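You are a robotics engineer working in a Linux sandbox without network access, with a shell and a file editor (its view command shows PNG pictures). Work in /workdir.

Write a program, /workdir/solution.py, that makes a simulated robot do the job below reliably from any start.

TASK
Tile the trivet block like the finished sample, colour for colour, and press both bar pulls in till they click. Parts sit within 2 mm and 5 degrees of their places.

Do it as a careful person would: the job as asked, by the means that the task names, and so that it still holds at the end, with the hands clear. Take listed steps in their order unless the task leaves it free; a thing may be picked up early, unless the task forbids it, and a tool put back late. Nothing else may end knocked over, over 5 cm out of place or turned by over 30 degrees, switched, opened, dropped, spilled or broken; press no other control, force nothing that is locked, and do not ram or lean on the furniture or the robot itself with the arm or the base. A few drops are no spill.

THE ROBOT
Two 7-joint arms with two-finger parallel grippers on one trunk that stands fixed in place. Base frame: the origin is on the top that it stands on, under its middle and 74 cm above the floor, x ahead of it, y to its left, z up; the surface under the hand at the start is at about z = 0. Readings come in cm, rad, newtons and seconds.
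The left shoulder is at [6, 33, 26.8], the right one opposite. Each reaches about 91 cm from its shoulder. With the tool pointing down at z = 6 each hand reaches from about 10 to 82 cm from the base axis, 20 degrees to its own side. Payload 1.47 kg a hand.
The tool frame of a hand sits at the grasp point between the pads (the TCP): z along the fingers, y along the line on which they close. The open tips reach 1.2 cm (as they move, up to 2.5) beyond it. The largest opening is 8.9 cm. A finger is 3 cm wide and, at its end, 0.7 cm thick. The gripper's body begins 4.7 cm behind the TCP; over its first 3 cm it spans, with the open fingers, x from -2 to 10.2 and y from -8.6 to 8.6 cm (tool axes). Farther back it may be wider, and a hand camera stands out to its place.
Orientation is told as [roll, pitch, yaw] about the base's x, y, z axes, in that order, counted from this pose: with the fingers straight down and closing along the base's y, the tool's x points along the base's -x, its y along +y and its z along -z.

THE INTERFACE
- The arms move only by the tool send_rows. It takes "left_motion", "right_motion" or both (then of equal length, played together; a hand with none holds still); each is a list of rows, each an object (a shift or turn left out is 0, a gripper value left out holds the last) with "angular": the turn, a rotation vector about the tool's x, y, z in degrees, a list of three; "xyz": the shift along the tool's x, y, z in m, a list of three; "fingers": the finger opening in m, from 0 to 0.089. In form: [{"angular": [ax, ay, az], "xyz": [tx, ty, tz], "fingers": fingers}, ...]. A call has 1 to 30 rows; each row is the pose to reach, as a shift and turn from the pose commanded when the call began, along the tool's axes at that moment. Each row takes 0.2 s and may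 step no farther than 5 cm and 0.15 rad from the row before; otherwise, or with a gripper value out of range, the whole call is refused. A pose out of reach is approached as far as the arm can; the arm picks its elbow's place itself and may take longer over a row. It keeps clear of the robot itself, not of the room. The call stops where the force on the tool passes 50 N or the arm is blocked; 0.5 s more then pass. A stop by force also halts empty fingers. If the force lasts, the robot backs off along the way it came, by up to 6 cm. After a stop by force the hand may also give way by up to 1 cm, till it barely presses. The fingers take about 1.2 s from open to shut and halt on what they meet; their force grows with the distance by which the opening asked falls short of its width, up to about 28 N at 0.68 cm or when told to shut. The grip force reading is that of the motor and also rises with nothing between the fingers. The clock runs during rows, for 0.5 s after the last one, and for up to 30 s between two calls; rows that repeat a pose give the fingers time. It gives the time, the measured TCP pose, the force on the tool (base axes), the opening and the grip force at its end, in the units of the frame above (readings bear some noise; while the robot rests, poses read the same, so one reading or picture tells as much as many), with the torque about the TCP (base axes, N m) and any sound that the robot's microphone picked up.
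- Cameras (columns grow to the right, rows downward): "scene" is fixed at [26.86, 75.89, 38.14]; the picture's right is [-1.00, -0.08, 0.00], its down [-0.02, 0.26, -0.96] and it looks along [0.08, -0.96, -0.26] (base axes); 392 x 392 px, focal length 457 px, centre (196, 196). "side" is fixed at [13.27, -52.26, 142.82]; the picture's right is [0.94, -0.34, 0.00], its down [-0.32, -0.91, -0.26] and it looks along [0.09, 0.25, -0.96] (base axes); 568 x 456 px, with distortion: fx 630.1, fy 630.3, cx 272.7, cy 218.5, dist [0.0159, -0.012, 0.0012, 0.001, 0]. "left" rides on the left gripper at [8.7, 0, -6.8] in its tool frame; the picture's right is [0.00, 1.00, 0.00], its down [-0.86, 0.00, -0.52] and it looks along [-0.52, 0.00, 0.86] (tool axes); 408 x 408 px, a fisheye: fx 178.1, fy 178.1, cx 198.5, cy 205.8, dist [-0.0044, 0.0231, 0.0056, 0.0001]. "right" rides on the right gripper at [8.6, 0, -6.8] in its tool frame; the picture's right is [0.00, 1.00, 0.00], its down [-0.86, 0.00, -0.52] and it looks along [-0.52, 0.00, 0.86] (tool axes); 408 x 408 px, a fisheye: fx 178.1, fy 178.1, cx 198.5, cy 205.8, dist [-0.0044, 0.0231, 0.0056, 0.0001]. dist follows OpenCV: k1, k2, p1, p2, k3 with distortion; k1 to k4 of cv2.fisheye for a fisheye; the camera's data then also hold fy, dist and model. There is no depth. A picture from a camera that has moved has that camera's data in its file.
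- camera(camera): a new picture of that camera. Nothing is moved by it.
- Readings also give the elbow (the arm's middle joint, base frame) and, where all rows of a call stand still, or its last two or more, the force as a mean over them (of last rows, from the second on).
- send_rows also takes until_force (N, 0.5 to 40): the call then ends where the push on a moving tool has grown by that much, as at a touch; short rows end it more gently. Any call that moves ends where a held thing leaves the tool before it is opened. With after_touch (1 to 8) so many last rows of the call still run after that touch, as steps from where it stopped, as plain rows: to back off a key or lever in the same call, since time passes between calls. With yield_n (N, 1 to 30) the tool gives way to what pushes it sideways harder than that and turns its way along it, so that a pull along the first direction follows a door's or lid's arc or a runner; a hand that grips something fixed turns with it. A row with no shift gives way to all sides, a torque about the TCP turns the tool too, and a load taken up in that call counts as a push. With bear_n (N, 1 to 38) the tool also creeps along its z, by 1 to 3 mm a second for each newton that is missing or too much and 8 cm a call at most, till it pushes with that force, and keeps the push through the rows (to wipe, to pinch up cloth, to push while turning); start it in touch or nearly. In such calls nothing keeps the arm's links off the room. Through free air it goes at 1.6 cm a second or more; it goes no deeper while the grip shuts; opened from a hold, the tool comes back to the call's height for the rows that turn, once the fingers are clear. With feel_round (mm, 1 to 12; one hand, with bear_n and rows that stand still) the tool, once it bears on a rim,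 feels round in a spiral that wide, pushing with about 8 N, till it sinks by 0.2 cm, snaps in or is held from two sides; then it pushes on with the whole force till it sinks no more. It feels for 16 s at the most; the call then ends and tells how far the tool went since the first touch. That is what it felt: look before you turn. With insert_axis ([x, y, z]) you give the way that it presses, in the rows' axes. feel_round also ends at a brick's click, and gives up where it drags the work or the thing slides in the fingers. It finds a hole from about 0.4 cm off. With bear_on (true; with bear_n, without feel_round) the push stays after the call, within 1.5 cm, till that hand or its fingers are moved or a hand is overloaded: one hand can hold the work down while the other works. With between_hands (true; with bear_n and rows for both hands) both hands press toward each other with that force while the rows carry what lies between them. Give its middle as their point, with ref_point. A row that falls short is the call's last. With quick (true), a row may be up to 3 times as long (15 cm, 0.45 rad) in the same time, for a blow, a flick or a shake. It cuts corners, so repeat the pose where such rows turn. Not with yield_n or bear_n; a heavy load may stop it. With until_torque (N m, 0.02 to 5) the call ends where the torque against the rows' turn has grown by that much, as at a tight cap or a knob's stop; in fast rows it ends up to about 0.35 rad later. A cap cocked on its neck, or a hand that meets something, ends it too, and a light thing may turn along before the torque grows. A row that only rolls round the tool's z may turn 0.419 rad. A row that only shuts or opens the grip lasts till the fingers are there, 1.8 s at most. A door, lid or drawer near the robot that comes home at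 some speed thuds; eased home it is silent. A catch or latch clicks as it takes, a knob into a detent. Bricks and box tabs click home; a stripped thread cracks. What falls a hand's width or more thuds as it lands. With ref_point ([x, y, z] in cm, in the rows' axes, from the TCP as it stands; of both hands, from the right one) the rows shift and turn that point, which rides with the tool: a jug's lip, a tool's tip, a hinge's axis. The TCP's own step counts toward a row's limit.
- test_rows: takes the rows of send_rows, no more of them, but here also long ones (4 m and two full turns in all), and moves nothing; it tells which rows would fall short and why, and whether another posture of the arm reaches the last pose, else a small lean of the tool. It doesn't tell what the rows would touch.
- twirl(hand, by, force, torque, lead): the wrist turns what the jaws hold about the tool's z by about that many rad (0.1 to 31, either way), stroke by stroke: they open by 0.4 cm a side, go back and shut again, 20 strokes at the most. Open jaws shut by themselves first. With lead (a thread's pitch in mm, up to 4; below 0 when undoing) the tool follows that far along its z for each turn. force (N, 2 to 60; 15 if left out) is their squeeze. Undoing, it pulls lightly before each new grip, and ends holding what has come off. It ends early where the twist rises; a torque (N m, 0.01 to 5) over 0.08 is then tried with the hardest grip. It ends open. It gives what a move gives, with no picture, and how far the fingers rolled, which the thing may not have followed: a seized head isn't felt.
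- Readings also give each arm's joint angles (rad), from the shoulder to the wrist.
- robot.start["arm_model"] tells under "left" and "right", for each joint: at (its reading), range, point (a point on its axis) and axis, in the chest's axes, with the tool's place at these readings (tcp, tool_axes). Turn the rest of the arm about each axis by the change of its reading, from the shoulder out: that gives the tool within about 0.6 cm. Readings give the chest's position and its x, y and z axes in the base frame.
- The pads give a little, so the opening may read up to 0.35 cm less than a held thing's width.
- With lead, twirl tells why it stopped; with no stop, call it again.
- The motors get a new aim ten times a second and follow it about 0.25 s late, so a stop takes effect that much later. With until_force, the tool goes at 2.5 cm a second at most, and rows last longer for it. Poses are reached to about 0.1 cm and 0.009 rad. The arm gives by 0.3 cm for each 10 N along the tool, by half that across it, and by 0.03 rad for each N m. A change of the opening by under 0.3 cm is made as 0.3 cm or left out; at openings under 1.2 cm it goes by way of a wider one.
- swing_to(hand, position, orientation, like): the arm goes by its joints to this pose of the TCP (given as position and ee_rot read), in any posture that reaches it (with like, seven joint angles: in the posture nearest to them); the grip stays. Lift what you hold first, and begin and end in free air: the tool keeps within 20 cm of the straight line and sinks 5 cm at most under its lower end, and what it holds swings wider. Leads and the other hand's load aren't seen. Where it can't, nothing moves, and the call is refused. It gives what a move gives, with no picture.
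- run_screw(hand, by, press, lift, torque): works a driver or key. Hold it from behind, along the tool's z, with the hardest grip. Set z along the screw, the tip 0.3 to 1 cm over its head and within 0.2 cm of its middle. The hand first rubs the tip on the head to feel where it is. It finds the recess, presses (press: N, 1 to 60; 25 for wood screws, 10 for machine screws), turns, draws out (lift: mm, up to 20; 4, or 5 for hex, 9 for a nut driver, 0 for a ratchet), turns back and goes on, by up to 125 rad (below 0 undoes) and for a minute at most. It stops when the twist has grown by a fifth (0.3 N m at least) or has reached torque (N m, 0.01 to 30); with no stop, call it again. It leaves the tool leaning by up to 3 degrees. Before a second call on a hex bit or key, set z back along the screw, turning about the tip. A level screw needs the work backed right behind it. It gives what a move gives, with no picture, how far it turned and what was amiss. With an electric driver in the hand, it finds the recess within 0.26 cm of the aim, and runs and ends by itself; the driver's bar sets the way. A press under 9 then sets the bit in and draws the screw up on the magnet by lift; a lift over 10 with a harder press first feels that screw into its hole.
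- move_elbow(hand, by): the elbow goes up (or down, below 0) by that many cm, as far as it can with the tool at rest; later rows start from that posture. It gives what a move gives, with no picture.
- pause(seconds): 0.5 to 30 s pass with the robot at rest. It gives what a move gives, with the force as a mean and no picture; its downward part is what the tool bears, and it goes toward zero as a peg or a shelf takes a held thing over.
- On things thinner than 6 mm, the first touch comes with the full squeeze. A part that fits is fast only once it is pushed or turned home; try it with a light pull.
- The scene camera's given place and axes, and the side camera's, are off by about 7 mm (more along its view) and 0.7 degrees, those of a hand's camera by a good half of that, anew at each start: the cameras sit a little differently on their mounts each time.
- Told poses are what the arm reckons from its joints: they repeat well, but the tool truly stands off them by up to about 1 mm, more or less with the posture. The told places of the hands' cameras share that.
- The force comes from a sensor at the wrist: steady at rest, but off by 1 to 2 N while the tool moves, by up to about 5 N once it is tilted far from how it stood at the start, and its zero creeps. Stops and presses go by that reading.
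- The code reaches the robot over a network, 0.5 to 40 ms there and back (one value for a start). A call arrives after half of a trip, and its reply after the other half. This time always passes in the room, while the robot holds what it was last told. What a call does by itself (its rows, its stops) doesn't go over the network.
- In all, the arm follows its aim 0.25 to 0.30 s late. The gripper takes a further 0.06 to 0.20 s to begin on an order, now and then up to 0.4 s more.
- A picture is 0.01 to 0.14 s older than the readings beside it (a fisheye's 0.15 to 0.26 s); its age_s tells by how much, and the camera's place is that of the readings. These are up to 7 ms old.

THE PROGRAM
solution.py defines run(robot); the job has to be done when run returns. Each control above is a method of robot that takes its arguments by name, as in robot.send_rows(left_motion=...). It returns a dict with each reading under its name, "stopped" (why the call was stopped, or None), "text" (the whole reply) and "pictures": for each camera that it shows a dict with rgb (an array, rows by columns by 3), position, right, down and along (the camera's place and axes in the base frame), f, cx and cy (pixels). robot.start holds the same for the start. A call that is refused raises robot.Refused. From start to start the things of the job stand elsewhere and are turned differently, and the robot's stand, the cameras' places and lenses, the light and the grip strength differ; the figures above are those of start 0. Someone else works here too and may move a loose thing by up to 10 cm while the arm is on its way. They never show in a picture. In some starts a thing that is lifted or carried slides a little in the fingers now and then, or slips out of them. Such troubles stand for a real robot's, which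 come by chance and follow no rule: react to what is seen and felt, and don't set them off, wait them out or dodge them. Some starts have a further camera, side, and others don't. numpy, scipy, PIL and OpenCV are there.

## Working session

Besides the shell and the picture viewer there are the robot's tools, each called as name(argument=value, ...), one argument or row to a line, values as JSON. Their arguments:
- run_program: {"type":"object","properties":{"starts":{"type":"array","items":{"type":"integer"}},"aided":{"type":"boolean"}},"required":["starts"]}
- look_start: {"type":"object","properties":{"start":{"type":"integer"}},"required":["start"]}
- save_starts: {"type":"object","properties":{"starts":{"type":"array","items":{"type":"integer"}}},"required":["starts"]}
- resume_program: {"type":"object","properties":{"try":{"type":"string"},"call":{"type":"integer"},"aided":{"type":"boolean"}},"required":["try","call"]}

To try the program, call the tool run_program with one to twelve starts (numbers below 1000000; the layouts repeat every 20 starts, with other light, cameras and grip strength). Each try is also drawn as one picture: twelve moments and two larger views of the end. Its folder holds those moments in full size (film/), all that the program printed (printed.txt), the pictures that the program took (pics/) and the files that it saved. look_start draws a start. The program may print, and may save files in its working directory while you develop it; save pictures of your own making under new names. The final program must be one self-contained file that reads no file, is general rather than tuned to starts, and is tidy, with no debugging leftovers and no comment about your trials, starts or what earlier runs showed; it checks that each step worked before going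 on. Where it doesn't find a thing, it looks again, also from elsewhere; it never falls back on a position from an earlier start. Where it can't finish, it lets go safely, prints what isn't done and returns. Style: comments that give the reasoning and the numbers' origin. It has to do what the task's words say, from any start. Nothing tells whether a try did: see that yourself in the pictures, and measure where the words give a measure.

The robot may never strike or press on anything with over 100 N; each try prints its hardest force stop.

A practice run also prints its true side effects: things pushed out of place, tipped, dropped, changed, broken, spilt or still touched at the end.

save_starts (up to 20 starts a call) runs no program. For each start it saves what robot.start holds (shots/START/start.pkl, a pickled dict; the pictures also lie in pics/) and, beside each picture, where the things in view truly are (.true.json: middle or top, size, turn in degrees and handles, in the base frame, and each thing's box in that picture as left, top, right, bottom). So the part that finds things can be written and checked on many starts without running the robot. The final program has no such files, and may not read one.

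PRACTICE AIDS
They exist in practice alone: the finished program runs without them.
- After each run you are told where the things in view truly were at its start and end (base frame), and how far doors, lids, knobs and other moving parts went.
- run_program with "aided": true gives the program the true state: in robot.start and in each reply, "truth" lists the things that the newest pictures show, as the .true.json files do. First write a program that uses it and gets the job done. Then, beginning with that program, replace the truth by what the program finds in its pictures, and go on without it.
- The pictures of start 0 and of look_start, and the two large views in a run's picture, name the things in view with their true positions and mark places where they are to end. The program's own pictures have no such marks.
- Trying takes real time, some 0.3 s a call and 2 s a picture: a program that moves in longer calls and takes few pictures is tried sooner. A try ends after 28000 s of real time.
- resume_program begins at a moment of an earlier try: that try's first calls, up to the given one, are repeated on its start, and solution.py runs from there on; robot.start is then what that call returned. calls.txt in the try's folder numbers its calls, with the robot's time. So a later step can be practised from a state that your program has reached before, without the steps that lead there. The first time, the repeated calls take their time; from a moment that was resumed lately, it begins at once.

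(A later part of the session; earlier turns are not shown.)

```bash
cd /workdir && cat src/g_tiles.py
```

```text
# ---------------------------------------------------------------- finding a stray tile

def spot(bench, tile, shots):
    """The likeliest place of a stray tile in shots from a few sides: (score, pose, shape).

    One shot gives the direction to it; its height and lean come from all together.
    A tile in plain view scores about 0.9, an empty pocket of its size below 0.5."""
    flat, on_edge = TileShape(tile.length), TileShape(tile.length, TILE_HEIGHT, TILE_WIDTH)
    # It may lie flat, lean on something or stand on its edge; each is another rectangle from above.
    postures = [(flat, 0), (flat, 35), (flat, 60), (on_edge, 0)]
    sizes = [(tile.length * math.cos(math.radians(lean)) + TILE_HEIGHT * math.sin(math.radians(lean)), shape.width)
             for shape, lean in postures]
    guesses = [[] for _ in postures]
    for shot, level in product(shots, np.linspace(bench.mat + TILE_HEIGHT, bench.height(2 * TILE_HEIGHT), 4)):
        for score, k, pose in find_rectangles([shot], shot.eye.at_height(level).p, 13, sizes, most=6):
            colour = shot.colour(pose, *sizes[k])
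            if colour is not None and colour_distance(colour, tile.colour) < 2 * SAME_GLAZE:
                guesses[k].append((score, pose))
    best = (0.0, None, None)
    for (shape, lean), some in zip(postures, guesses):
        for (_, guess), pitch in product(sorted(some, key=lambda hit: -hit[0])[:16], {lean, -lean}):
            start = guess * frame(pitch=pitch) * frame(z=TILE_HEIGHT / 2 if lean else 0)
            pose, support = fit(shape, start, shots, (0.5, 0.5, 1, 12, 12, 5), (7, 5, 3.5, 2.5, 1.5), within=0.8)
            colour = dullest(shot.colour(pose, tile.length, shape.width) for shot in shots)
            if len(support) == 4 and colour is not None and is_free(bench, tile, pose * frame(z=-shape.height / 2)):
                shares = list(support.values())
                score = (np.mean(shares) + min(shares)) / 2 - 0.35 * colour_distance(colour, tile.colour)
                if score > best[0]:
                    best = (score, pose, shape)
    return best


def is_free(bench, tile, middle):
    """Whether a tile's middle could be here: over the table, and in neither the block nor another tile."""
    point = middle.p[None]
    solids = [(frame(z=0.25) * bench.block, *BLOCK[:2]), *(other.footprint() for other in bench.tiles(tile))]
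    higher = [solid for solid in solids if solid[0].p[2] > middle.p[2]]
    return middle.p[2] > bench.mat - MAT_HEIGHT and clearance(point, higher) > 0


def settle(bench, tile, pose, shape):
    """Note where a tile was found.  Height is seen better than lean: at the mat's height it lies flat."""
    level = bench.mat + shape.height
    tile.pose = pose.levelled().at_height(level) if abs(pose.p[2] - level) < 0.25 else pose
    tile.shape, tile.astray = shape, False


def look_round(bench, tile, x, y):
    """Look for a stray tile round a point of the block's frame.  Loose tiles there may have been knocked too."""
    shots = bench.looks([bench.over_block(x + dx, y + dy, 10) for dx, dy in ((-5, 0), (2, 4), (2, -4))])
    if len(shots) < 2:
        return 0.0, None, None
    for other in bench.tiles(tile):
        if other.pose.p[2] < bench.height(0) and apart(other.pose, bench.block * frame(x, y)) < 9:
            pose, support = fit(other.shape, other.pose, shots, (0.3, 0.3, 0, 0, 0, 3))
            if well_seen(support, 4, 0.3, 0.6):
                other.pose = pose
            else:
                score, pose, shape = spot(bench, other, shots)
                if score > 0.7:    # else it may just lie under the stray one
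                    settle(bench, other, pose, shape)
    return spot(bench, tile, shots)


def search(bench, tile):
    """Look for a tile round its last place, then all over the mat."""
    tile.astray = True
    last = bench.block.local(tile.pose.p)[:2]
    whole_mat = sorted(product(range(-36, 37, 12), (-3, 11)), key=lambda station: math.dist(station, last))
    best = (0.35, None, None)    # a poor match is tried only if there is no better one
    for station in [last, *whole_mat]:
        found = look_round(bench, tile, *station)
        if found[0] > 0.3:
            place = bench.block.local(found[1].p)[:2]
            if found[0] < 0.7 or math.dist(place, station) > 7:
                found = look_round(bench, tile, *place)
        best = max(best, found, key=lambda hit: hit[0])
        if best[0] > 0.55:
            break
    if best[1] is None:
        raise GiveUp("a tile was lost")
    settle(bench, tile, *best[1:])


# ---------------------------------------------------------------- laying the tiles

GRIP_DEPTH = 0.45    # fingertips under a tile's top: they stay just over the ribs


def finger_points(tips, opening):
    """Points in both fingers, whose backs widen upward by about 0.3 cm for each cm."""
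    points = []
    for side, rise in product((-1, 1), np.arange(0, 5, 0.8)):
        thickness = FINGER[1] + 0.3 * rise
        points.append(area(tips * frame(0, side * (opening + thickness) / 2, rise), FINGER[0], thickness))
    return np.array(points)


class Tiler:
    """Takes each tile to its pocket."""

    def __init__(self, bench):
        self.bench, self.arm = bench, bench.arm
        self.held = None    # the tile's pose in the hand

    def lay(self, pocket, may_wait=False):
        """Lay a pocket's tile; False if it is hemmed in and waits till its neighbours are gone.

        Each round brings the tile a step nearer; after a setback the next one begins with a search."""
        bench, tile = self.bench, pocket.tile
        for attempt in range(10):
            try:
                if self.arm.holding:
                    self.set_aside(tile)
                if tile.astray or not self.sight(tile):
                    search(bench, tile)
                if apart(tile.pose, bench.block * pocket.place) < 1.2 and not tile.on_edge and self.seat(pocket):
                    return True
                grip = self.plan_grip(tile, attempt)
                if grip is None and may_wait and self.lies_flat(tile):
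                    return False
                if grip is None:
                    self.shove_clear(tile)
                elif self.pick(tile, *grip):
                    self.place(tile, pocket)
                    if self.seat(pocket):
                        return True
                    raise Setback("it does not sit in its pocket")
            except Setback as setback:
                print(f"{pocket}: {setback}")
                tile.astray = True
                if isinstance(setback, Slipped):
                    tile.pose = self.arm.pose
        raise GiveUp(f"{pocket} could not be laid")

    # ---- taking a tile up

    def lies_flat(self, tile):
        return abs(tile.pose.p[2] - self.bench.mat - TILE_HEIGHT) < 0.1

    def sight(self, tile):
        """Look straight down on a tile, where no side face blurs its outline.  False if it is not there."""
        pose = handy(tile.pose.levelled(), 90 if tile.units == 1 else 180)
        shot = self.bench.look_from(camera_over(pose.p, self.bench.height(CARRY), pose.yaw), 3.8)
        seen, support = fit(tile.shape, pose, [shot], (0.3, 0.3, 0, 0, 0, 3), (5, 2.5, 1.5))
        if well_seen(support):
            tile.pose = seen
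        return well_seen(support)

    def plan_grip(self, tile, attempt):
        """Where the fingers have room beside a tile: (hand pose, opening, width), or None.

        Best is the middle of its long sides; its ends and a narrower opening
        come second.  Later attempts try other places along it."""
        wanted = (0, 0, 0, 0.25, -0.25)[attempt % 5]
        best = (math.inf, None)
        for turn, width, length in ((0, tile.shape.width, tile.length), (90, tile.length, tile.shape.width)):
            for play, share in product((1.6, 0.8), np.linspace(-0.5, 0.5, 11)):
                face = tile.pose * frame(yaw=turn) * frame(share * length)
                tips = handy(face.levelled()) * frame(z=-GRIP_DEPTH)
                room = self.bench.room(finger_points(tips, width + play), tile)
                cost = (abs(share - wanted) + (width > tile.shape.width) + angle_between(tips, self.bench.block) / 900
                        - 0.5 * play - min(room, 0.5))
                if width + play <= WIDE and room > 0.15 and cost < best[0] and (turn == 0 or tile.pose.tilt < 30):
                    best = (cost, (leaned(tips) * frame(z=tip_reach(width)), width + play, width))
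        return best[1]

    def pick(self, tile, hand, opening, width):
        """Grip a tile.  True if it is held level and by its long sides, so that it can be laid."""
        arm = self.arm
        flat = self.lies_flat(tile) and hand.tilt < 1
        over = hand * frame(z=1.2 if flat else 3.0)
        self.bench.go(over, opening)
        arm.trim(over, 0.12)
        # Where its height is less sure, the fingers go deeper if they can.
        arm.touch(hand * frame(z=0 if flat else -0.4), force=4.0, step=0.3)
        if arm.pose.p[2] > hand.p[2] + 0.25:
            raise Setback("the fingers did not get down beside it")
        held = arm.pose.inverse() * tile.pose
        if not arm.grip(width):
            arm.fingers(opening)
            raise Setback("the fingers did not shut on it")
        by_ends = width > tile.shape.width
        self.held = frame(held.p[0], 0, held.p[2], 90 if by_ends else 0)    # the pads centre and square it
        return flat and not by_ends

    def shove(self, start, end):
        """Push sideways with the shut fingertips, which go from one pose to the other."""
        arm = self.arm
        start, end = start * frame(z=TIP), end * frame(z=TIP)
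        self.bench.go(start * frame(z=1.5), 0.0)
        if not arm.touch(start, force=4.0, step=0.3):
            arm.touch(end, force=4.0, step=0.2)
        arm.move(arm.pose * frame(z=1.5))

    def shove_clear(self, tile):
        """Push a hemmed-in tile along its length, the way that has more room."""
        pose, push = handy(tile.pose.levelled()) * frame(z=-GRIP_DEPTH), 3.0
        behind = (tile.length + FINGER[0]) / 2

        def room(way):
            fingers = finger_points(pose * frame(-way * (behind + 0.5)), 0.0)
            ahead = area(pose * frame(way * (tile.length + push) / 2), push, TILE_WIDTH - 0.4)
            return min(self.bench.room(fingers, tile), self.bench.room(ahead, tile))

        way = max((-1, 1), key=room)
        self.shove(pose * frame(-way * (behind + 0.5)), pose * frame(way * (push - behind)))
        tile.astray = True

    # ---- putting it down

    def set_aside(self, tile):
        """Put the held tile flat on a free place of the mat, to be gripped afresh."""
        bench, arm = self.bench, self.arm

        def merit(place):
            room = bench.room(area(frame(z=-TILE_HEIGHT) * place, tile.length + 2, TILE_WIDTH), tile)
            return min(room, 6.0 if tile.on_edge else 3.0) - 0.01 * apart(place, arm.pose)

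        place = max(bench.spare_places, key=merit)
        hand = handy(place * frame(yaw=-self.held.yaw)) * frame(*-self.held.p)
        bench.go(hand.at_height(bench.height(CARRY + 2)), step=2.5)    # a leaning tile hangs lower
        arm.touch(hand * frame(z=-0.5), step=0.4)
        top = arm.pose * self.held
        tile.pose, tile.astray = top.at_height(place.p[2]), False
        self.let_go()
        if tile.on_edge:
            # A push at its upper edge tips it over.
            top = handy(top) * frame(z=-GRIP_DEPTH)
            self.shove(top * frame(0, -1.8), top * frame(0, 0.6))
            tile.astray = True

    def measure_held(self, tile, shot):
        """Where the tile is in the fingers now, or None.  It can only slide along the pads."""
        best = (1.0, None)    # one end has to be seen in full, or both by half
        most = round((tile.length / 2 + 1) / 0.25)
        for slide in sorted(0.25 * np.arange(-most, most + 1), key=abs):
            pose, support = fit(tile.shape, shot.hand * self.held * frame(slide), [shot],
                                (0.2, 0.05, 0.1, 0, 2, 0), (3, 1.5))
            score = support.get(0, 0) + support.get(1, 0) - 0.3 * min(abs(slide), 1.5)
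            if score >= best[0]:
                best = (score, shot.hand.inverse() * pose)
            if slide == 0 and score > 1.5:
                break
        return best[1]

    def place(self, tile, pocket):
        """Carry a tile to its pocket, lower it by touch and let go."""
        bench, arm = self.bench, self.arm
        # It travels along the middle row, which is laid first: if it slips there, it is easy to take up again.
        entry = np.clip(bench.block.local(arm.pose.p)[0], -BLOCK[0] / 2, BLOCK[0] / 2)
        via = [bench.block * frame(x) for x in (entry, pocket.place.p[0])]
        hover = frame(z=TILE_HEIGHT + 0.45)    # its underside 0.45 cm over its neighbours
        bench.go(hover * bench.block * pocket.place * self.held.inverse(), step=2.5, via=via)
        shot = arm.look()
        seen = self.measure_held(tile, shot)
        if seen is None or seen.tilt > 5:
            raise Setback("it does not lie straight in the fingers")
        half = tile.length / 2 + 0.2
        shot.hide((shot.hand * seen)(corners((-half, half), (-1.3, 1.3), (0, -1.1))))
        block = bench.check_block(shot)
        if block is None:
            bench.find_block_again()
            raise Setback("the block was not where it had been")
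        # This look and the one before the grip are both good to 0.1 cm: take the mean, unless it has slid.
        slide = seen.p[0] - self.held.p[0]
        self.held = self.held * frame(slide if abs(slide) > 0.2 else slide / 2)
        hand = block * pocket.place * self.held.inverse()
        arm.trim(hover * hand)
        arm.touch(frame(z=-0.4) * hand)
        tile.pose = bench.block * pocket.place
        self.let_go()

    def let_go(self):
        arm = self.arm
        arm.fingers(min(arm.opening + 0.8, WIDE))
        arm.move(frame(z=1.5) * arm.pose)

    def seat(self, pocket):
        """Feel whether a tile is down in its pocket, and square it up if not."""
        bench = self.bench
        place = bench.block * pocket.place
        for squared in (False, True):
            if apart(self.arm.pose, place) > 1.5:
                bench.go(place.at_height(bench.height(CARRY)))
            # With one edge on a rib, it stands 0.25 cm proud even under the fingertips.
            if abs(bench.feel_height(place, 1.2)) < 0.13:
                pocket.tile.pose, pocket.filled = place, True
                return True
            if not squared:
                self.square_up(place, pocket.tile.length)
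        return False

    def square_up(self, place, length):
        """Sweep in from all four sides, just over the laid tiles: what stands proud slides off the ribs."""
        arm = self.arm
        skim = place * frame(z=0.1)
        arm.move(skim * frame(z=TIP + 1.5), opening=4.4)
        if not arm.touch(skim * frame(z=TIP), force=4.0, step=0.3):
            arm.fingers(TILE_WIDTH + 0.1)
            arm.fingers(TILE_WIDTH + 1.0)
        flush = (length + FINGER[0]) / 2 + 0.05
        for way in (-1, 1):
            self.shove(skim * frame(way * (flush + 1.3)), skim * frame(way * flush))
```

```bash
cd /workdir && cat src/h_pulls.py src/i_run.py
```

```text
# ---------------------------------------------------------------- fitting the pulls

BAR_IN_HAND = frame(z=-1.5)    # the bar lies 1 cm up the pads
PINS = 1.3                     # how far the pins go into their holes
PULL_CARRY = 9.5               # TCP over the block: the pins clear the other pull


class PullFitter:
    """Takes each pull from the rack and presses it home in the block."""

    def __init__(self, bench):
        self.bench, self.arm = bench, bench.arm
        self.racked = [-1, 1]    # the ends of the rack that still hold a pull
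        self.held = None         # the bar's pose in the hand

    def seat(self, end):
        return handy(self.bench.block * frame(end * HOLE[0], 0, BAR_HOME, 90))

    def fit(self, end):
        standing, self.arm.clicks = False, 0
        for _ in range(5):
            try:
                if not standing:
                    if not self.arm.holding:
                        self.pick()
                    self.insert(end)
                    standing = True
                self.press(end)
                self.bench.pulls_home.add(end)
                return
            except Slipped:
                raise GiveUp("a pull fell")
            except Setback as setback:
                print(f"a pull: {setback}")
        raise GiveUp("a pull could not be fitted")

    def sight(self, pose):
        """A bar within about 1 cm of a pose, seen from straight above; None if there is none."""
        bench = self.bench
        shot = bench.look_from(camera_over(pose.p, bench.height(PULL_CARRY), pose.yaw), 3.0)
        best = (2.0, None)    # both sides and one end, each seen by two thirds; only ends over wood show
        for along, across in product((0, -0.5, 0.5, -1, 1), (0, -0.5, 0.5)):
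            seen, support = fit(BarShape(), pose * frame(along, across), [shot], (0.4, 0.4, 0, 0, 0, 3), (5, 2.5, 1.5))
            score = support.get(2, 0) + support.get(3, 0) + max(support.get(0, 0), support.get(1, 0))
            if score > best[0] + 0.05:
                best = (score, seen)
        return best[1]

    def pick(self):
        bench, arm = self.bench, self.arm
        rack = bench.rack.at_height(bench.mat + BAR_IN_RACK[1])
        bar = self.sight(rack * frame(self.racked[0] * BAR_IN_RACK[0]))
        if bar is None:
            self.racked.reverse()
            bench.find_rack()
            raise Setback("it was not seen in the rack")
        hand = bar * BAR_IN_HAND.inverse()
        arm.move(hand.at_height(bench.height(PULL_CARRY)), hand * frame(z=2.5))
        arm.trim(hand * frame(z=2.5))
        arm.touch(hand, force=4.0, step=0.3)
        if not arm.is_at(hand, 0.3):
            raise Setback("the fingers did not get down beside it")
        self.held = frame(arm.pose.local(bar.p)[0]) * BAR_IN_HAND
        if not arm.grip(2 * BAR_RADIUS):
            arm.fingers(3.0)
            raise Setback("the fingers did not shut on it")
        self.racked.pop(0)

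    def insert(self, end):
        """Stand the held pull in its two holes and let go."""
        bench, arm = self.bench, self.arm
        hover = frame(z=PINS + 1.2)
        home = self.seat(end) * self.held.inverse()
        level = bench.height(PULL_CARRY)
        arm.move(arm.pose.at_height(level), home.at_height(level), hover * home, step=2.5)
        shot = arm.look()
        seen, support = fit(BarShape(), shot.hand * self.held, [shot], (0.3, 0.05, 0, 0, 0, 0), (5, 2.5, 1.5))
        if support.get(1, 0) > 0.5:    # the end under the camera
            slide = shot.hand.local(seen.p)[0] - self.held.p[0]
            self.held = self.held * frame(slide if abs(slide) > 0.35 else slide / 2)
        shot.hide(seen(corners((-7, 7), (-0.8, 0.8), (0.6, -BAR_HOME - PINS))))
        if bench.check_block(shot) is None:
            arm.move(arm.pose.at_height(level))
            bench.find_block_again()
            raise Setback("the block was not where it had been")
        home = self.seat(end) * self.held.inverse()
        arm.trim(hover * home)
        arm.touch(home, force=4.0)
        # The holes forgive 0.1 cm, no more than the arm's own error.  A pin on a hole's
        # edge slips in under a light push; feeling round finds the holes from 0.4 cm off.
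        for options in ({"bear_n": 8}, {"bear_n": 8, "feel_round": 4}):
            if arm.pose.p[2] > home.p[2] + PINS / 2:
                arm.send([arm.pose] * 8, **options)
        if arm.pose.p[2] > home.p[2] + PINS / 2:
            raise Setback("its pins did not find the holes")
        arm.fingers(3.0)
        arm.move(arm.pose.at_height(level))

    def press(self, end):
        """Bear on the bar's middle, fingertips across it, harder and harder till it clicks."""
        bench, arm = self.bench, self.arm
        top = handy(self.seat(end) * frame(z=BAR_RADIUS, yaw=90))
        bench.go(top.at_height(bench.height(PULL_CARRY)), 0.0)
        if not abs(bench.feel_height(top, 1.6)) < 1.5:
            raise Setback("it does not stand in its holes")
        for force in (10, 16, 22, 28, 33, 38):    # push fits take 5 to 35 N
            if not arm.clicks:
                # Under load the arm bends aside and would cock the pins; it gives 0.015 cm for each newton.
                aim = frame(*(0.015 * arm.force[:2])) * top.at_height(arm.pose.p[2])
                arm.send([aim] * 8, bear_n=force)
        if not arm.clicks:
            arm.send([arm.pose * frame(z=-0.2)] * 3)    # 7 N more
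        proud = bench.feel_height(top, 1.0)
        arm.move(arm.pose.at_height(bench.height(PULL_CARRY)))
        if not (arm.clicks and abs(proud) < 0.25):
            raise Setback("it did not click home")


# ---------------------------------------------------------------- the job

def persist(step, *variants):
    """Try a step once with each list of arguments, till it works."""
    for arguments in variants:
        try:
            return step(*arguments)
        except Setback as setback:
            print(setback)
            reason = setback
    raise GiveUp(reason)


def survey(bench):
    def read_colours(shift):
        bench.read_sample(shift)
        bench.take_stock(shift)

    persist(bench.calibrate, (), (), ())
    persist(bench.find_rack, (), ())
    persist(read_colours, (0,), (4,), (-4,))    # from other places the glare falls elsewhere


def lay_tiles(bench):
    # Every other row first: with no neighbours in the fingers' way, those tiles go down all the way in hand.
    tiler = Tiler(bench)
    order = sorted(bench.pockets, key=lambda pocket: (pocket.row % 2, abs(pocket.row - ROWS // 2), pocket.row))
    for pocket in [pocket for pocket in order if not tiler.lay(pocket, may_wait=True)]:
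        tiler.lay(pocket)
    for pocket in bench.doubtful_pockets():
        pocket.filled = False
        tiler.lay(pocket)


def withdraw(bench):
    """Put back whatever is still in the fingers where it was taken, and lift the hand clear."""
    arm = bench.arm
    if arm.holding:
        with suppress(Setback):
            bench.go(arm.pose.at_height(bench.height(PULL_CARRY)))
            bench.go(arm.taken_at.at_height(bench.height(PULL_CARRY)))
        with suppress(Setback):
            arm.touch(arm.pose.at_height(arm.taken_at.p[2]), force=4.0, step=0.3)
        arm.fingers(min(arm.opening + 0.8, WIDE))
    arm.follow(arm.pose.at_height(28))


def report(bench):
    undone = [str(pocket) for pocket in bench.pockets if not pocket.filled] if bench.pockets else ["all tiles"]
    undone += [f"the {side} pull" for end, side in ((-1, "left"), (1, "right")) if end not in bench.pulls_home]
    print("Not done: " + "; ".join(undone) if undone else "All tiles are laid and both pulls have clicked home.")


def run(robot):
    bench = Bench(robot)
    try:
        left = Arm(robot, "left")
        left.follow(frame(30, 42, max(left.pose.p[2], 30)))    # out of the way, ahead of its own shoulder
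        survey(bench)
        lay_tiles(bench)
        fitter = PullFitter(bench)
        for end in (-1, 1):
            fitter.fit(end)
    except (GiveUp, Setback, robot.Refused) as reason:
        print("Stopping:", reason)
    with suppress(robot.Refused):
        withdraw(bench)
    report(bench)
```

```bash
cd /workdir && cat dev/shim.py dev/notes.py dev/e7.py dev/e8.py dev/e9.py dev/pl.py dev/pm.py dev/x2.py dev/off.py; ls runs
```

```text
# ======== development shim (not part of the program) ========
import pickle as _pk, builtins as _bi, traceback as _tb, time as _time
np.set_printoptions(precision=2, suppress=True, linewidth=200)
_LOG, _OUT, _ST = [], open('dbg.txt', 'w'), {'t': 0, 'truth': None, 'arm': None, 'tag': ''}
def dbg(*a):
    _bi.print('%6.1f' % _ST['t'], *[('%.2f' % x if isinstance(x, (float, np.floating)) else '(%s y%.1f t%.1f)' % (x.p, x.yaw, x.tilt) if isinstance(x, Pose) else {k: round(float(v), 2) for k, v in x.items()} if isinstance(x, dict) else x) for x in a], file=_OUT, flush=True)
def print(*a):
    dbg('PRINT', *a)
def truth_near(p, units=None):
    N = {1: 'square tile', 2: 'short tile', 3: 'medium tile', 4: 'long tile'}
    T = [t for t in _ST['truth'] or [] if 'tile' in t['name'] and (units is None or t['name'] == N[units])]
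    return min(T, key=lambda t: np.linalg.norm(np.array(t['centre']) + [0, 0, .5] - p)) if T else None
def terr(pose, units):
    t = truth_near(pose.p, units)
    return 'err %s dyaw %.1f tilt %s' % (pose.p - np.array(t['centre']) - [0, 0, .5], (pose.yaw - t['yaw'] + 45) % 90 - 45, t['tilt']) if t else ''
class _Proxy:
    def __init__(s, r): s._r = r; s.start = r.start; s.Refused = r.Refused; s.n = 0; _ST['truth'] = r.start.get('truth')
    def __getattr__(s, k):
        def f(**kw):
            r = getattr(s._r, k)(**kw); s.n += 1; _ST['n'] = s.n
            _ST['t'] = r.get('t', _ST['t']); _ST['truth'] = r.get('truth', _ST['truth'])
            if 'right_force' in r: _ST['f'] = r['right_force']
            heard = [l for l in r['text'].split('\n') if 'heard' in l]
            if kw.get('feel_round'): dbg('   FEEL', [l for l in r['text'].split('\n') if 'left_' not in l and 'right_' not in l and 'chest' not in l])
            if heard: dbg('   HEARD', heard, repr(r.get('heard')))
            if r.get('stopped') and 'changed by as much' not in r['stopped']: dbg('   STOPPED', r['stopped'][:160])
            return r
        return f
_look = Arm.look
def _look2(self):
    reply = self.robot.camera(camera=self.side); pic = dict(reply['pictures'][self.side])
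    pic.update(p=self.pose.p.copy(), R=self.pose.R @ TURN_OVER, opening=self.opening, mount=self.mount.copy(), t=_ST['t'], call=_ST['n'],
               tag='/'.join(f.name for f in _tb.extract_stack()[:-1] if f.name in {**Bench.__dict__, **Tiler.__dict__, **PullFitter.__dict__, 'search': 0} and f.name not in ('look_from', 'looks')), reply={'truth': reply.get('truth')})
    if _ST.get('job') and _ST['job'].block: pic['block'] = (_ST['job'].block.p, _ST['job'].block.R)
    if _ST.get('tile'):
        b = _ST['job']; pic['rack'] = (b.rack.p, b.rack.R); pic['tiles'] = [(p.units, p.tile.pose.p, p.tile.pose.R, p.tile.colour, p.filled, p.tile is _ST['tile'], p.row, p.first) for p in b.pockets]
    _LOG.append(pic)
    shot = Shot(reply['pictures'][self.side], self.pose, self.opening, self.mount); shot.index = len(_LOG) - 1
    return shot
Arm.look = _look2
def after(cls, name, note):
    old = getattr(cls, name)
    def new(self, *a, **k):
        try: r = old(self, *a, **k)
        except (Setback, GiveUp) as e:
            dbg('  ', name, 'raised', repr(e), *([_ST['hand'].inverse() * self.arm.pose, _ST['f']] if name == 'pick' and 'hand' in _ST else [])); raise
        note(self, r, *a, **k); return r
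    setattr(cls, name, new)
def before(cls, name, note):
    old = getattr(cls, name)
    def new(self, *a, **k):
        note(self, *a, **k); return old(self, *a, **k)
    setattr(cls, name, new)
_run = run
before(Bench, '__init__', lambda s, r: _ST.update(job=s))
def run(robot):
    t0 = _time.process_time()
    try: (globals().get('experiment') or _run)(_Proxy(robot))
    except Exception:
        dbg(_tb.format_exc()); _bi.print(_tb.format_exc()[-700:])
    finally:
        dbg('END calls', _ST.get('n'), 'pics', len(_LOG), 'cpu', _time.process_time() - t0)
        _pk.dump(_LOG, open('log.pkl', 'wb'))
after(Bench, 'calibrate', lambda s, r: dbg('block', s.block, s.arm.mount * [1, 1, 1, 57, 57, 57], [int(p.units) for p in s.pockets], [(t['centre'], t['yaw']) for t in _ST['truth'] or [] if 'block' in t['name']]))
after(Bench, 'find_rack', lambda s, r: dbg('rack', s.block.inverse() * s.rack))
def _mc(s):
    if any(p.tile is None for p in s.pockets): return None
    tint = np.median([p.tile.colour - p.colour for p in s.pockets], 0)
    return np.array([colour_distance(p.colour + tint, p.tile.colour) for p in s.pockets])
after(Bench, 'match', lambda s, r, tiles: dbg('match', r, len(tiles), _mc(s)))
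before(Tiler, 'lay', lambda s, p, **k: (_ST.update(tile=p.tile), dbg('---', str(p), np.exp(p.colour).round(), np.exp(p.tile.colour).round(), p.tile.pose, 'call', _ST['n'])))
after(Tiler, 'sight', lambda s, r, t: dbg('   sight', r, len(_LOG) - 1, t.pose, terr(t.pose, t.units)))
_search, _look_round, _settle = search, look_round, settle
def search(b, t):
    _search(b, t); dbg('   SEARCH', len(_LOG) - 1, b.block.inverse() * t.pose, 'EDGE' * t.on_edge, terr(t.pose, t.units))
def look_round(b, t, x, y):
    r = _look_round(b, t, x, y)
    if r[0] < 0.7: dbg('     round', len(_LOG) - 1, x, y, r[0], r[1] and b.block.inverse() * r[1])
    return r
def settle(b, t, pose, shape):
    if t is not _ST['tile']: dbg('     NEIGHBOUR', t.units, b.block.inverse() * t.pose, '->', b.block.inverse() * pose, terr(pose, t.units))
    _settle(b, t, pose, shape)
before(Tiler, 'pick', lambda s, t, h, o, w: _ST.update(hand=h))
after(Tiler, 'plan_grip', lambda s, r, t, a: r is None and dbg('   NO GRIP'))
after(Tiler, 'pick', lambda s, r, t, *g: dbg('   pick', r, s.held, g[1], s.arm.opening, terr(s.arm.pose * s.held, t.units)))
after(Tiler, 'measure_held', lambda s, r, t, sh: dbg('   held', sh.index, r, terr(sh.hand * r, t.units) if r else '', 'prior', terr(sh.hand * s.held, t.units)))
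after(Bench, 'check_block', lambda s, r, sh: dbg('   blockcheck', r and 2 * (r(s.block.local(sh.hand.p)) - sh.hand.p)[:2], r and 2 * (r.yaw - s.block.yaw)))
after(Bench, 'feel_height', lambda s, r, *a: dbg('   feel', r))
after(Bench, 'doubtful_pockets', lambda s, r: dbg('doubtful', [str(p) for p in r]))
before(Tiler, 'let_go', lambda s: dbg('   let_go', s.arm.pose, 'over block', s.arm.pose.p[2] - s.bench.block.p[2], _ST['f']))
before(Tiler, 'set_aside', lambda s, t: dbg('   SET ASIDE'))
before(Tiler, 'square_up', lambda s, *a: dbg('   SQUARE UP'))
before(Arm, 'swing_home', lambda s: dbg('   MEND', s.pose, s.elbow))
after(Arm, 'swing_home', lambda s, r: dbg('   MENDED', s.pose, s.elbow))
before(PullFitter, 'fit', lambda s, e: dbg('--- pull', e, 'call', _ST['n']))
after(PullFitter, 'sight', lambda s, r, p: dbg('   bar', len(_LOG) - 1, r and s.bench.block.inverse() * r, 'guess', s.bench.block.inverse() * p))
after(PullFitter, 'pick', lambda s, r: dbg('   bar held', s.held, s.arm.opening))
after(PullFitter, 'insert', lambda s, r, e: dbg('   inserted', s.held))
_send = Arm.send
def _send2(self, poses, opening=None, **o):
    _send(self, poses, opening, **o)
    if 'bear_n' in o: dbg('   bear', o, self.pose, _ST['f'])
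    elif 'until_force' in o and self.holding and self.holding < 2: dbg('   bar touch', self.pose, self.pose.p[2] - _ST['job'].block.p[2] - BAR_HOME - 1.5)
Arm.send = _send2
def drop_along(arm, targets, rng, lo=2):
    captured = []
    old = arm.send
    arm.send = lambda poses, opening=None, **o: captured.extend(poses)
    arm.follow(*targets, step=2.5); del arm.send
    k = int(rng.integers(lo, len(captured) - 1)); rows = []
    for i, pose in enumerate(captured[:k + 3]):
        step = arm.pose.inverse() * pose
        rows.append({"xyz": (TURN_OVER @ step.p / 100).tolist(), "angular": (TURN_OVER @ Rotation.from_matrix(step.R).as_rotvec(degrees=True)).tolist()})
        if i >= k: rows[-1]['fingers'] = 0.03
    arm.holding = None; arm.note(arm.robot.send_rows(right_motion=rows))
    dbg('drop row', k, 'of', len(captured), _ST['job'].block.inverse() * arm.pose)
def experiment(robot):
    rng = np.random.default_rng(int(np.asarray(robot.start['pictures']['right']['rgb']).sum()))
    bench = Bench(robot); left = Arm(robot, 'left'); left.follow(frame(30, 42, max(left.pose.p[2], 30)))
    arm = bench.arm
    persist(bench.calibrate, (), ()); persist(bench.find_rack, (), ())
    f = PullFitter(bench)
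    for end in (-1, 1):
        f.pick(); level = bench.height(PULL_CARRY); home = f.seat(end) * f.held.inverse()
        drop_along(arm, (arm.pose.at_height(level), home.at_height(level), frame(z=2.5) * home), rng)
        x, y = bench.block.local(arm.pose.p)[:2]
        bench.looks([bench.over_block(x + dx, y + dy, 11) for dx, dy in ((-5, 0), (2, 4), (2, -4))])
    arm.follow(arm.pose.at_height(28))
def rows_to(arm, poses):
    rows = []
    for pose in poses:
        step = arm.pose.inverse() * pose
        rows.append({"xyz": (TURN_OVER @ step.p / 100).tolist(), "angular": (TURN_OVER @ Rotation.from_matrix(step.R).as_rotvec(degrees=True)).tolist()})
    return rows
def experiment(robot):
    bench = Bench(robot); left = Arm(robot, 'left'); left.follow(frame(20, 55, max(left.pose.p[2], 30)))
    arm = bench.arm
    for yaw, roll in ((0, 85), (-180, -85)):
        arm.swing_home()
        arm.move(frame(33, -45, 20, yaw), opening=1.2)
        way = [frame(33, -45, 20, yaw, 0, roll), frame(27.5, -36.4, 14, yaw, 0, roll), frame(27.5, -36.9, 9.5, yaw, 0, roll), frame(27.5, -36.9, 7.8, yaw, 0, roll)]
        dbg(robot.test_rows(right_motion=rows_to(arm, way))['text'])
        for w in way:
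            arm.follow(w, rest=2, until_force=8) if w.p[2] < 12 else arm.follow(w, rest=2)
            r = robot.pause(seconds=0.5)
            dbg(yaw, arm.pose, arm.elbow, r['right_joint angles'], r['right_force'], arm.stopped)
            if arm.stopped: break
        arm.look()
        for c in robot.start['pictures']:
            if c != 'right': cv2.imwrite(f'{c}{yaw}.png', np.asarray(robot.camera(camera=c)['pictures'][c]['rgb'])[..., ::-1])
        arm.follow(frame(z=12) * arm.pose, frame(33, -45, 22, yaw))
def drop_along(arm, targets, rng, lo=2):
    captured = []
    old = arm.send
    arm.send = lambda poses, opening=None, **o: captured.extend(poses)
    arm.follow(*targets, step=2.5); del arm.send
    k = int(min(rng.integers(lo, len(captured) - 2), rng.integers(lo, len(captured) + 8))); rows = []
    for i, pose in enumerate(captured[:k + 3]):
        step = arm.pose.inverse() * pose
        rows.append({"xyz": (TURN_OVER @ step.p / 100).tolist(), "angular": (TURN_OVER @ Rotation.from_matrix(step.R).as_rotvec(degrees=True)).tolist()})
        if i >= k: rows[-1]['fingers'] = 0.03
    arm.holding = None; arm.note(arm.robot.send_rows(right_motion=rows))
    dbg('drop row', k, 'of', len(captured), _ST['job'].block.inverse() * arm.pose)
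def experiment(robot):
    rng = np.random.default_rng(int(np.asarray(robot.start['pictures']['right']['rgb']).sum()))
    bench = Bench(robot); left = Arm(robot, 'left'); left.follow(frame(30, 42, max(left.pose.p[2], 30)))
    arm = bench.arm
    survey(bench); lay_tiles(bench)
    views = [bench.over_block(x, y, 14) for x, y in ((-22, 2), (-22, 13), (-10, 13), (-10, 2), (2, 2), (2, 13), (14, 13), (14, 2), (26, 2), (26, 13))]
    def tour(tag):
        n = len(_LOG); bench.looks(views); dbg('TOUR', tag, n, len(_LOG), 'call', _ST['n'])
    tour('ref')
    f = PullFitter(bench)
    for end in (-1, 1):
        f.pick(); level = bench.height(PULL_CARRY); home = f.seat(end) * f.held.inverse()
        drop_along(arm, (arm.pose.at_height(level), home.at_height(level), frame(z=2.5) * home), rng, 1)
        arm.move(arm.pose.at_height(bench.height(14)))
        tour('after')
    arm.follow(arm.pose.at_height(28))
from off import *
import re
POST = (4.8, 0.45, 4.5)
RODS = np.array([(x, 0, 0, 1, 0, 0, BAR_RADIUS) for x in np.linspace(-6.4, 6.4, 16)]
                + [(x, 0, -z, 0, 0, 1, POST[1]) for x in (-POST[0], POST[0]) for z in (1.1, 1.6, 2.1, 2.6, 3.6, 4.0)])
def tones(shot, blur=0.8):
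    image = np.log(cv2.GaussianBlur(shot.rgb, (0, 0), blur) + 15)
    light = image.mean(2, keepdims=True)
    return light + HUE_WEIGHT * (image - light)
def hide_pull(shot, pose):
    shot.hide(pose(corners((-7, 7), (-0.8, 0.8), (-0.8, 0.8))))
    for x in (-POST[0], POST[0]): shot.hide(pose(corners((x - 0.7, x + 0.7), (-0.7, 0.7), (0, -POST[2]))))
def cases():
    for d in sorted(glob.glob('/workdir/runs/017_*')):
        d = os.path.basename(d); txt = open(f'/workdir/runs/{d}/dbg.txt').read()
        T = [(int(a), int(b)) for a, b in re.findall(r'TOUR \w+ (\d+) (\d+)', txt)]
        drops = [np.array(x.split(), float) for x in re.findall(r'drop row.*\(\[(.*)\]', txt)]
        if len(T) < 3: continue
        L, m, S = load2(d); b = Pose(*L[-1]['block']); rack = Pose(*L[-1]['rack'])
        for k in (1, 2): yield d, k, b, rack, [S(i) for i in range(*T[k - 1])], [S(i) for i in range(*T[k])], b(drops[k - 1])
if __name__ == '__main__':
    ims = []; lab = []
    for d, k, b, rack, A, B, at in cases():
        i = int(np.argmin([np.linalg.norm(s.eye.p[:2] - at[:2]) for s in A]))
        st = np.arange(-13, 13, 0.1); pts = b(grid(st, st) + [*b.local(at)[:2], -1])
        a, c = A[i].sample(pts, tones(A[i]))[0], B[i].sample(pts, tones(B[i]))[0]
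        df = c - a; df -= np.median(df.reshape(-1, 3), 0); l = df.mean(2, keepdims=True)
        ch = np.linalg.norm(df - 0.6 * l, axis=2)
        ims.append(np.hstack([np.clip(B[i].sample(pts)[0] * 1.2, 0, 255), np.dstack([np.clip(ch * 400, 0, 255)] * 3)]).astype(np.uint8)); lab.append(f'{d[-3:]}/{k}')
    sheet(ims, '/workdir/v/a.png', 3, 1, lab)
from pl import *
class Change:
    def __init__(self, before, after, ground):
        self.shot = after
        pixels = [shot.project(ground).reshape(-1, 2) for shot in (before, after)]
        warp = cv2.estimateAffine2D(*pixels)[0]
        old, free = (cv2.warpAffine(image, warp, after.free.shape) for image in (tones(before), before.free))
        new = tones(after)
        difference = new - old - np.median((new - old)[after.free > 0], 0)
        size = np.linalg.norm(difference - 0.6 * difference.mean(2, keepdims=True), axis=2)
        self.free = free
        self.image = np.dstack([new, size ** 2 / (size ** 2 + K ** 2)])
        after.free = after.free & free
K = 0.2
def rate(changes, places, turns):
    axis = places[:, None] + np.einsum("nij,mj->nmi", turns, RODS[:, :3])
    along = np.einsum("nij,mj->nmi", turns, RODS[:, 3:6])
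    total = weight = 0
    for change in changes:
        shot = change.shot
        beside = np.cross(axis - shot.eye.p, along)
        beside /= np.linalg.norm(beside, axis=2, keepdims=True)
        middle = shot.project(axis)
        radius = shot.project(axis + beside * RODS[:, 6:]) - middle
        pixel = 1.2 * radius / np.linalg.norm(radius, axis=2, keepdims=True)
        sides = []
        for way in (-1, 1):
            (inside, seen), (outside, _) = (shot.read(middle + way * (radius + k * pixel), change.image) for k in (-1, 1))
            step = np.linalg.norm((inside - outside)[..., :3], axis=2)
            sides.append(seen * np.maximum(inside[..., 3], 0) * (0.3 + 0.7 * step / (step + 0.35)))
        total = total + np.sqrt(sides[0] * sides[1]); weight = weight + seen
    s = total / np.maximum(weight, 2)
    return (s[:, :16].mean(1) + np.sqrt(s[:, 16:22].mean(1) * s[:, 22:].mean(1))) / 2
def spot_pull(changes, middle, rng):
    steps = np.arange(-14, 14, 0.5)
    cells = np.concatenate([grid(steps, steps, z) for z in np.arange(-0.4, 8, 0.5)]) + middle
    looks = [change.shot.sample(cells, change.image[..., 3].copy()) for change in changes]
    odds = (sum(value * seen for value, seen in looks) / np.maximum(sum(seen for _, seen in looks), 2)).ravel()
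    cells = cells.reshape(-1, 3)[np.argsort(-odds)[:TOP]]
    a, b = rng.choice(cells, (2, 12000))
    way = b - a
    ok = np.hypot(*way[:, :2].T) > np.maximum(5, np.abs(way[:, 2])) 
    a, b, way = a[ok], b[ok], way[ok]
    places = (a + b) / 2
    turns = Rotation.from_euler("xyz", np.stack([rng.uniform(-np.pi, np.pi, len(way)), -np.arctan2(way[:, 2], np.hypot(*way[:, :2].T)), np.arctan2(way[:, 1], way[:, 0])], 1))
    for keep, along, roll, across in STAGES:
        best = np.argsort(-rate(changes, places, turns.as_matrix()))[:keep].repeat(N // keep)
        step = rng.normal(size=(len(best), 6)) * [along, across, across, roll, across / 5, across / 5]
        step[::N // keep] = 0
        places, turns = places[best] + turns[best].apply(step[:, :3]), turns[best] * Rotation.from_rotvec(step[:, 3:] * [0, 1, 1]) * Rotation.from_rotvec(step[:, 3:] * [1, 0, 0])
    scores = rate(changes, places, turns.as_matrix())
    return scores.max(), Pose(places[scores.argmax()], turns[int(scores.argmax())].as_matrix())
TOP, N = 600, 4000
STAGES = [(200, 1.5, 1.5, 0.2), (200, 1.0, 1.0, 0.15), (100, 0.5, 0.5, 0.12), (100, 0.25, 0.2, 0.1), (40, 0.15, 0.1, 0.08), (10, 0.08, 0.05, 0.05), (4, 0.04, 0.03, 0.03)]
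def wire(p):
    pts = [(x, 0, 0) for x in np.linspace(-6.75, 6.75, 40)] + [(x, 0, -z) for x in (-4.8, 4.8) for z in np.linspace(0, 4.5, 14)]
    return p(np.array(pts))
if __name__ == '__main__':
    ims = []; lab = []
    for d, k, b, rack, A, B, at in cases():
        if (d[-3:], k) in (('130', 2), ('138', 2), ('139', 2)) and len(sys.argv) > 1: continue
        t = time.time()
        mat = b.p[2] - 3; middle = np.array([*at[:2], mat])
        near = np.argsort([np.linalg.norm((s.eye.p - middle - b.R[:, 0] * -3)[:2]) for s in A])[:4]
        for i in near: hide_pull(A[i], rack.at_height(mat + 4.65) * frame((2 * k - 3) * 8.5, 0.3))
        ch = [Change(A[i], B[i], grid((-10, 0, 10), (-10, 0, 10), 2) + middle) for i in near]
        rs_ = [spot_pull(ch, middle, np.random.default_rng(s)) for s in range(2)]
        sc, p = rs_[0]; q = b.inverse() * p
        print(d[-3:], k, [round(float(r[0]), 2) for r in rs_], q.p, 'pins', -q.R[:, 2], 'diff', (rs_[1][1].p - p.p).round(2), (rs_[1][1].R[:, 2] - p.R[:, 2]).round(2), '%.1fs' % ((time.time() - t) / 2))
        im = draw(B[near[0]], [wire(p)], 3, False); c = (B[near[0]].project(p.p) * 3).astype(int)
        im = np.pad(im, ((230, 230), (230, 230), (0, 0)))[c[1]:c[1] + 460, c[0]:c[0] + 460]
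        ims.append(im); lab.append(f'{d[-3:]}/{k} {sc:.2f}')
    sheet(ims, '/workdir/v/a.png', 6, 0.6, lab)
# injected troubles: drops along the carry, and tiles put down close to other things
_RNG = None
_send3 = Arm.send
def _send4(self, poses, opening=None, **o):
    if _ST.get('drop') and self.holding and len(poses) > 6:
        _ST['drop'] = False
        k = int(_RNG.integers(1, len(poses) - 2)); rows = []
        for i, pose in enumerate(poses[:k + 2]):
            step = self.pose.inverse() * pose
            rows.append({"xyz": (TURN_OVER @ step.p / 100).tolist(), "angular": (TURN_OVER @ Rotation.from_matrix(step.R).as_rotvec(degrees=True)).tolist()})
            if i >= k: rows[-1]['fingers'] = 0.04
        self.holding = None; self.note(self.robot.send_rows(right_motion=rows))
        dbg('   INJECT drop at', _ST['job'].block.local(self.pose.p))
        raise Slipped('injected')
    return _send3(self, poses, opening, **o)
Arm.send = _send4
_place = Tiler.place
def _place2(self, tile, pocket):
    b = self.bench
    if not getattr(tile, 'troubled', False):
        tile.troubled = True; u = _RNG.random()
        if u < MIX[0]: _ST['drop'] = True
        elif u < MIX[1]:
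            for _ in range(3000):
                r, a = _RNG.uniform(1, 10), _RNG.uniform(0, 6.28)
                spot = frame(r * np.cos(a), r * np.sin(a)) * tile.pose * frame(yaw=_RNG.choice([0, _RNG.uniform(-40, 40)]))
                x, y, _ = b.block.local(spot.p)
                room = b.room(area(spot * frame(z=-.9), tile.length, 2.2), tile)
                if abs(x) < 37 and -6 < y < 15 and 0.15 < room < 1.3 and b.room(area(spot * frame(z=-.9), 3, 5), tile) > -1.2 and clearance(area(spot, 3.2, 6), [(b.block, 30, 16), (b.rack, 30.2, 2.4)]) > 0:
                    hand = frame(z=.55) * handy(spot * frame(yaw=-self.held.yaw)) * frame(*-self.held.p)
                    b.go(hand); self.let_go(); dbg('   INJECT moved to', b.block.inverse() * spot, 'room', room)
                    raise Setback('injected move')
    return _place(self, tile, pocket)
Tiler.place = _place2
MIX = (0.7, 1.0)
def experiment(robot):
    global _RNG
    _RNG = np.random.default_rng(int(np.asarray(robot.start['pictures']['right']['rgb']).sum()) + SEED)
    bench = Bench(robot); left = Arm(robot, 'left'); left.follow(frame(30, 42, max(left.pose.p[2], 30)))
    survey(bench); tiler = Tiler(bench)
    if _RNG.random() < 2:
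        bench.go(frame(22.3, -42.6, 13.9, -90)); bench.arm.follow(frame(24, -39.8, 13.9, -90), frame(18.3, -39.8, 13.9, -90)); dbg('stuck?', bench.arm.pose, bench.arm.elbow)
        bench.go(frame(22.3, -28.5, 9.6, -90)); dbg('free', bench.arm.pose, bench.arm.elbow)
    order = sorted(bench.pockets, key=lambda pocket: (pocket.row % 2, pocket.row))
    for pocket in [pocket for pocket in order if not tiler.lay(pocket, may_wait=True)]: tiler.lay(pocket)
    bench.doubtful_pockets()
    fitter = PullFitter(bench)
    for end in (-1, 1): fitter.fit(end)
SEED = 0
import sys,pickle,glob,time,os
sys.path.insert(0,'/workdir')
src=''.join(open(f).read() for f in sorted(glob.glob('/workdir/src/[a-y]_*.py')))
exec(compile(src,'sol','exec'))
from sheet import sheet
np.set_printoptions(precision=3,suppress=True,linewidth=170)
def load(d):
    L=pickle.load(open(f'/workdir/runs/{d}/log.pkl','rb')); mount=np.zeros(6)
    return L,mount,(lambda i: Shot(L[i],Pose(L[i]['p'],L[i]['R']@TURN_OVER),L[i]['opening'],mount))
def draw(shot,items,s=2,mask=True):
    im=np.clip(shot.rgb,0,255).astype(np.uint8).copy()
    if mask: im[shot.free==0]=im[shot.free==0]//2+np.array([50,0,0],np.uint8)
    im=cv2.resize(im[:330],None,fx=s,fy=s,interpolation=cv2.INTER_CUBIC)
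    for P in items:
        for u in shot.project(np.asarray(P).reshape(-1,3)):
            cv2.circle(im,(int(round((u[0]+.5)*s-.5)),int(round((u[1]+.5)*s-.5))),0 if s<3 else 1,(0,255,255),-1)
    return im
R5=[f'005_start{s}' for s in (1,2,3,5,7,8,11,12)]
def load2(d):
    L,mount,S=load(d); mount[:]=L[-1]['mount']; return L,mount,S
NAME={'square tile':1,'short tile':2,'medium tile':3,'long tile':4}
def tiles_true(l): return [(NAME[t['name']],frame(*t['centre'][:2],t['centre'][2]+.5,t['yaw']),t) for t in l['reply']['truth'] or [] if t['name'] in NAME]
def rs(sup): return {k:round(float(v),2) for k,v in sup.items()}
class FakeArm: pass
def state(l):
    b=Bench.__new__(Bench); b.arm=FakeArm(); b.block=Pose(*l['block']); b.rack=Pose(*l['rack']); b.pockets=[]; b.pulls_home=set(); me=None
    for u,p,R,c,filled,cur,row,first in l['tiles']:
        k=Pocket(row,first,u); k.tile=Tile(u,Pose(p,R),c); k.filled=filled; b.pockets.append(k)
        if cur: me=k.tile
    t=Tiler(b); t.trace=[]; return b,t,me
def searches(d):
    L,mount,S=load2(d); groups=[]
    for i,l in enumerate(L):
        if 'search' not in l['tag']: continue
        if groups and groups[-1][-1]==i-1 and l['t']-L[i-1]['t']<2.2 and len(groups[-1])<3: groups[-1].append(i)
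        else: groups.append([i])
    return L,S,[g for g in groups if len(g)>1]
def stray_truth(l,b,me):
    known=[k.tile.pose.p for k in b.pockets if k.tile is not me]
    return [t for u,p,t in tiles_true(l) if u==me.units and min(np.linalg.norm(p.p-q) for q in known)>0.6]
002_start0
003_start0
004_start0
005_start1
005_start11
005_start12
005_start2
005_start3
005_start5
005_start7
005_start8
006_start1
007_start15
007_start2
007_start4
007_start7
008_start0
008_start3
009_start0
010_start10
010_start2
010_start6
010_start9
011_start13
011_start14
011_start16
012_start17
012_start18
012_start19
013_start17
014_start100
014_start101
014_start103
014_start104
014_start105
014_start107
014_start108
014_start111
014_start112
014_start113
014_start115
014_start116
015_start1
015_start2
015_start3
015_start4
015_start5
015_start6
016_start0
017_start120
017_start122
017_start126
017_start129
017_start130
017_start134
017_start137
017_start138
017_start139
017_start147
```

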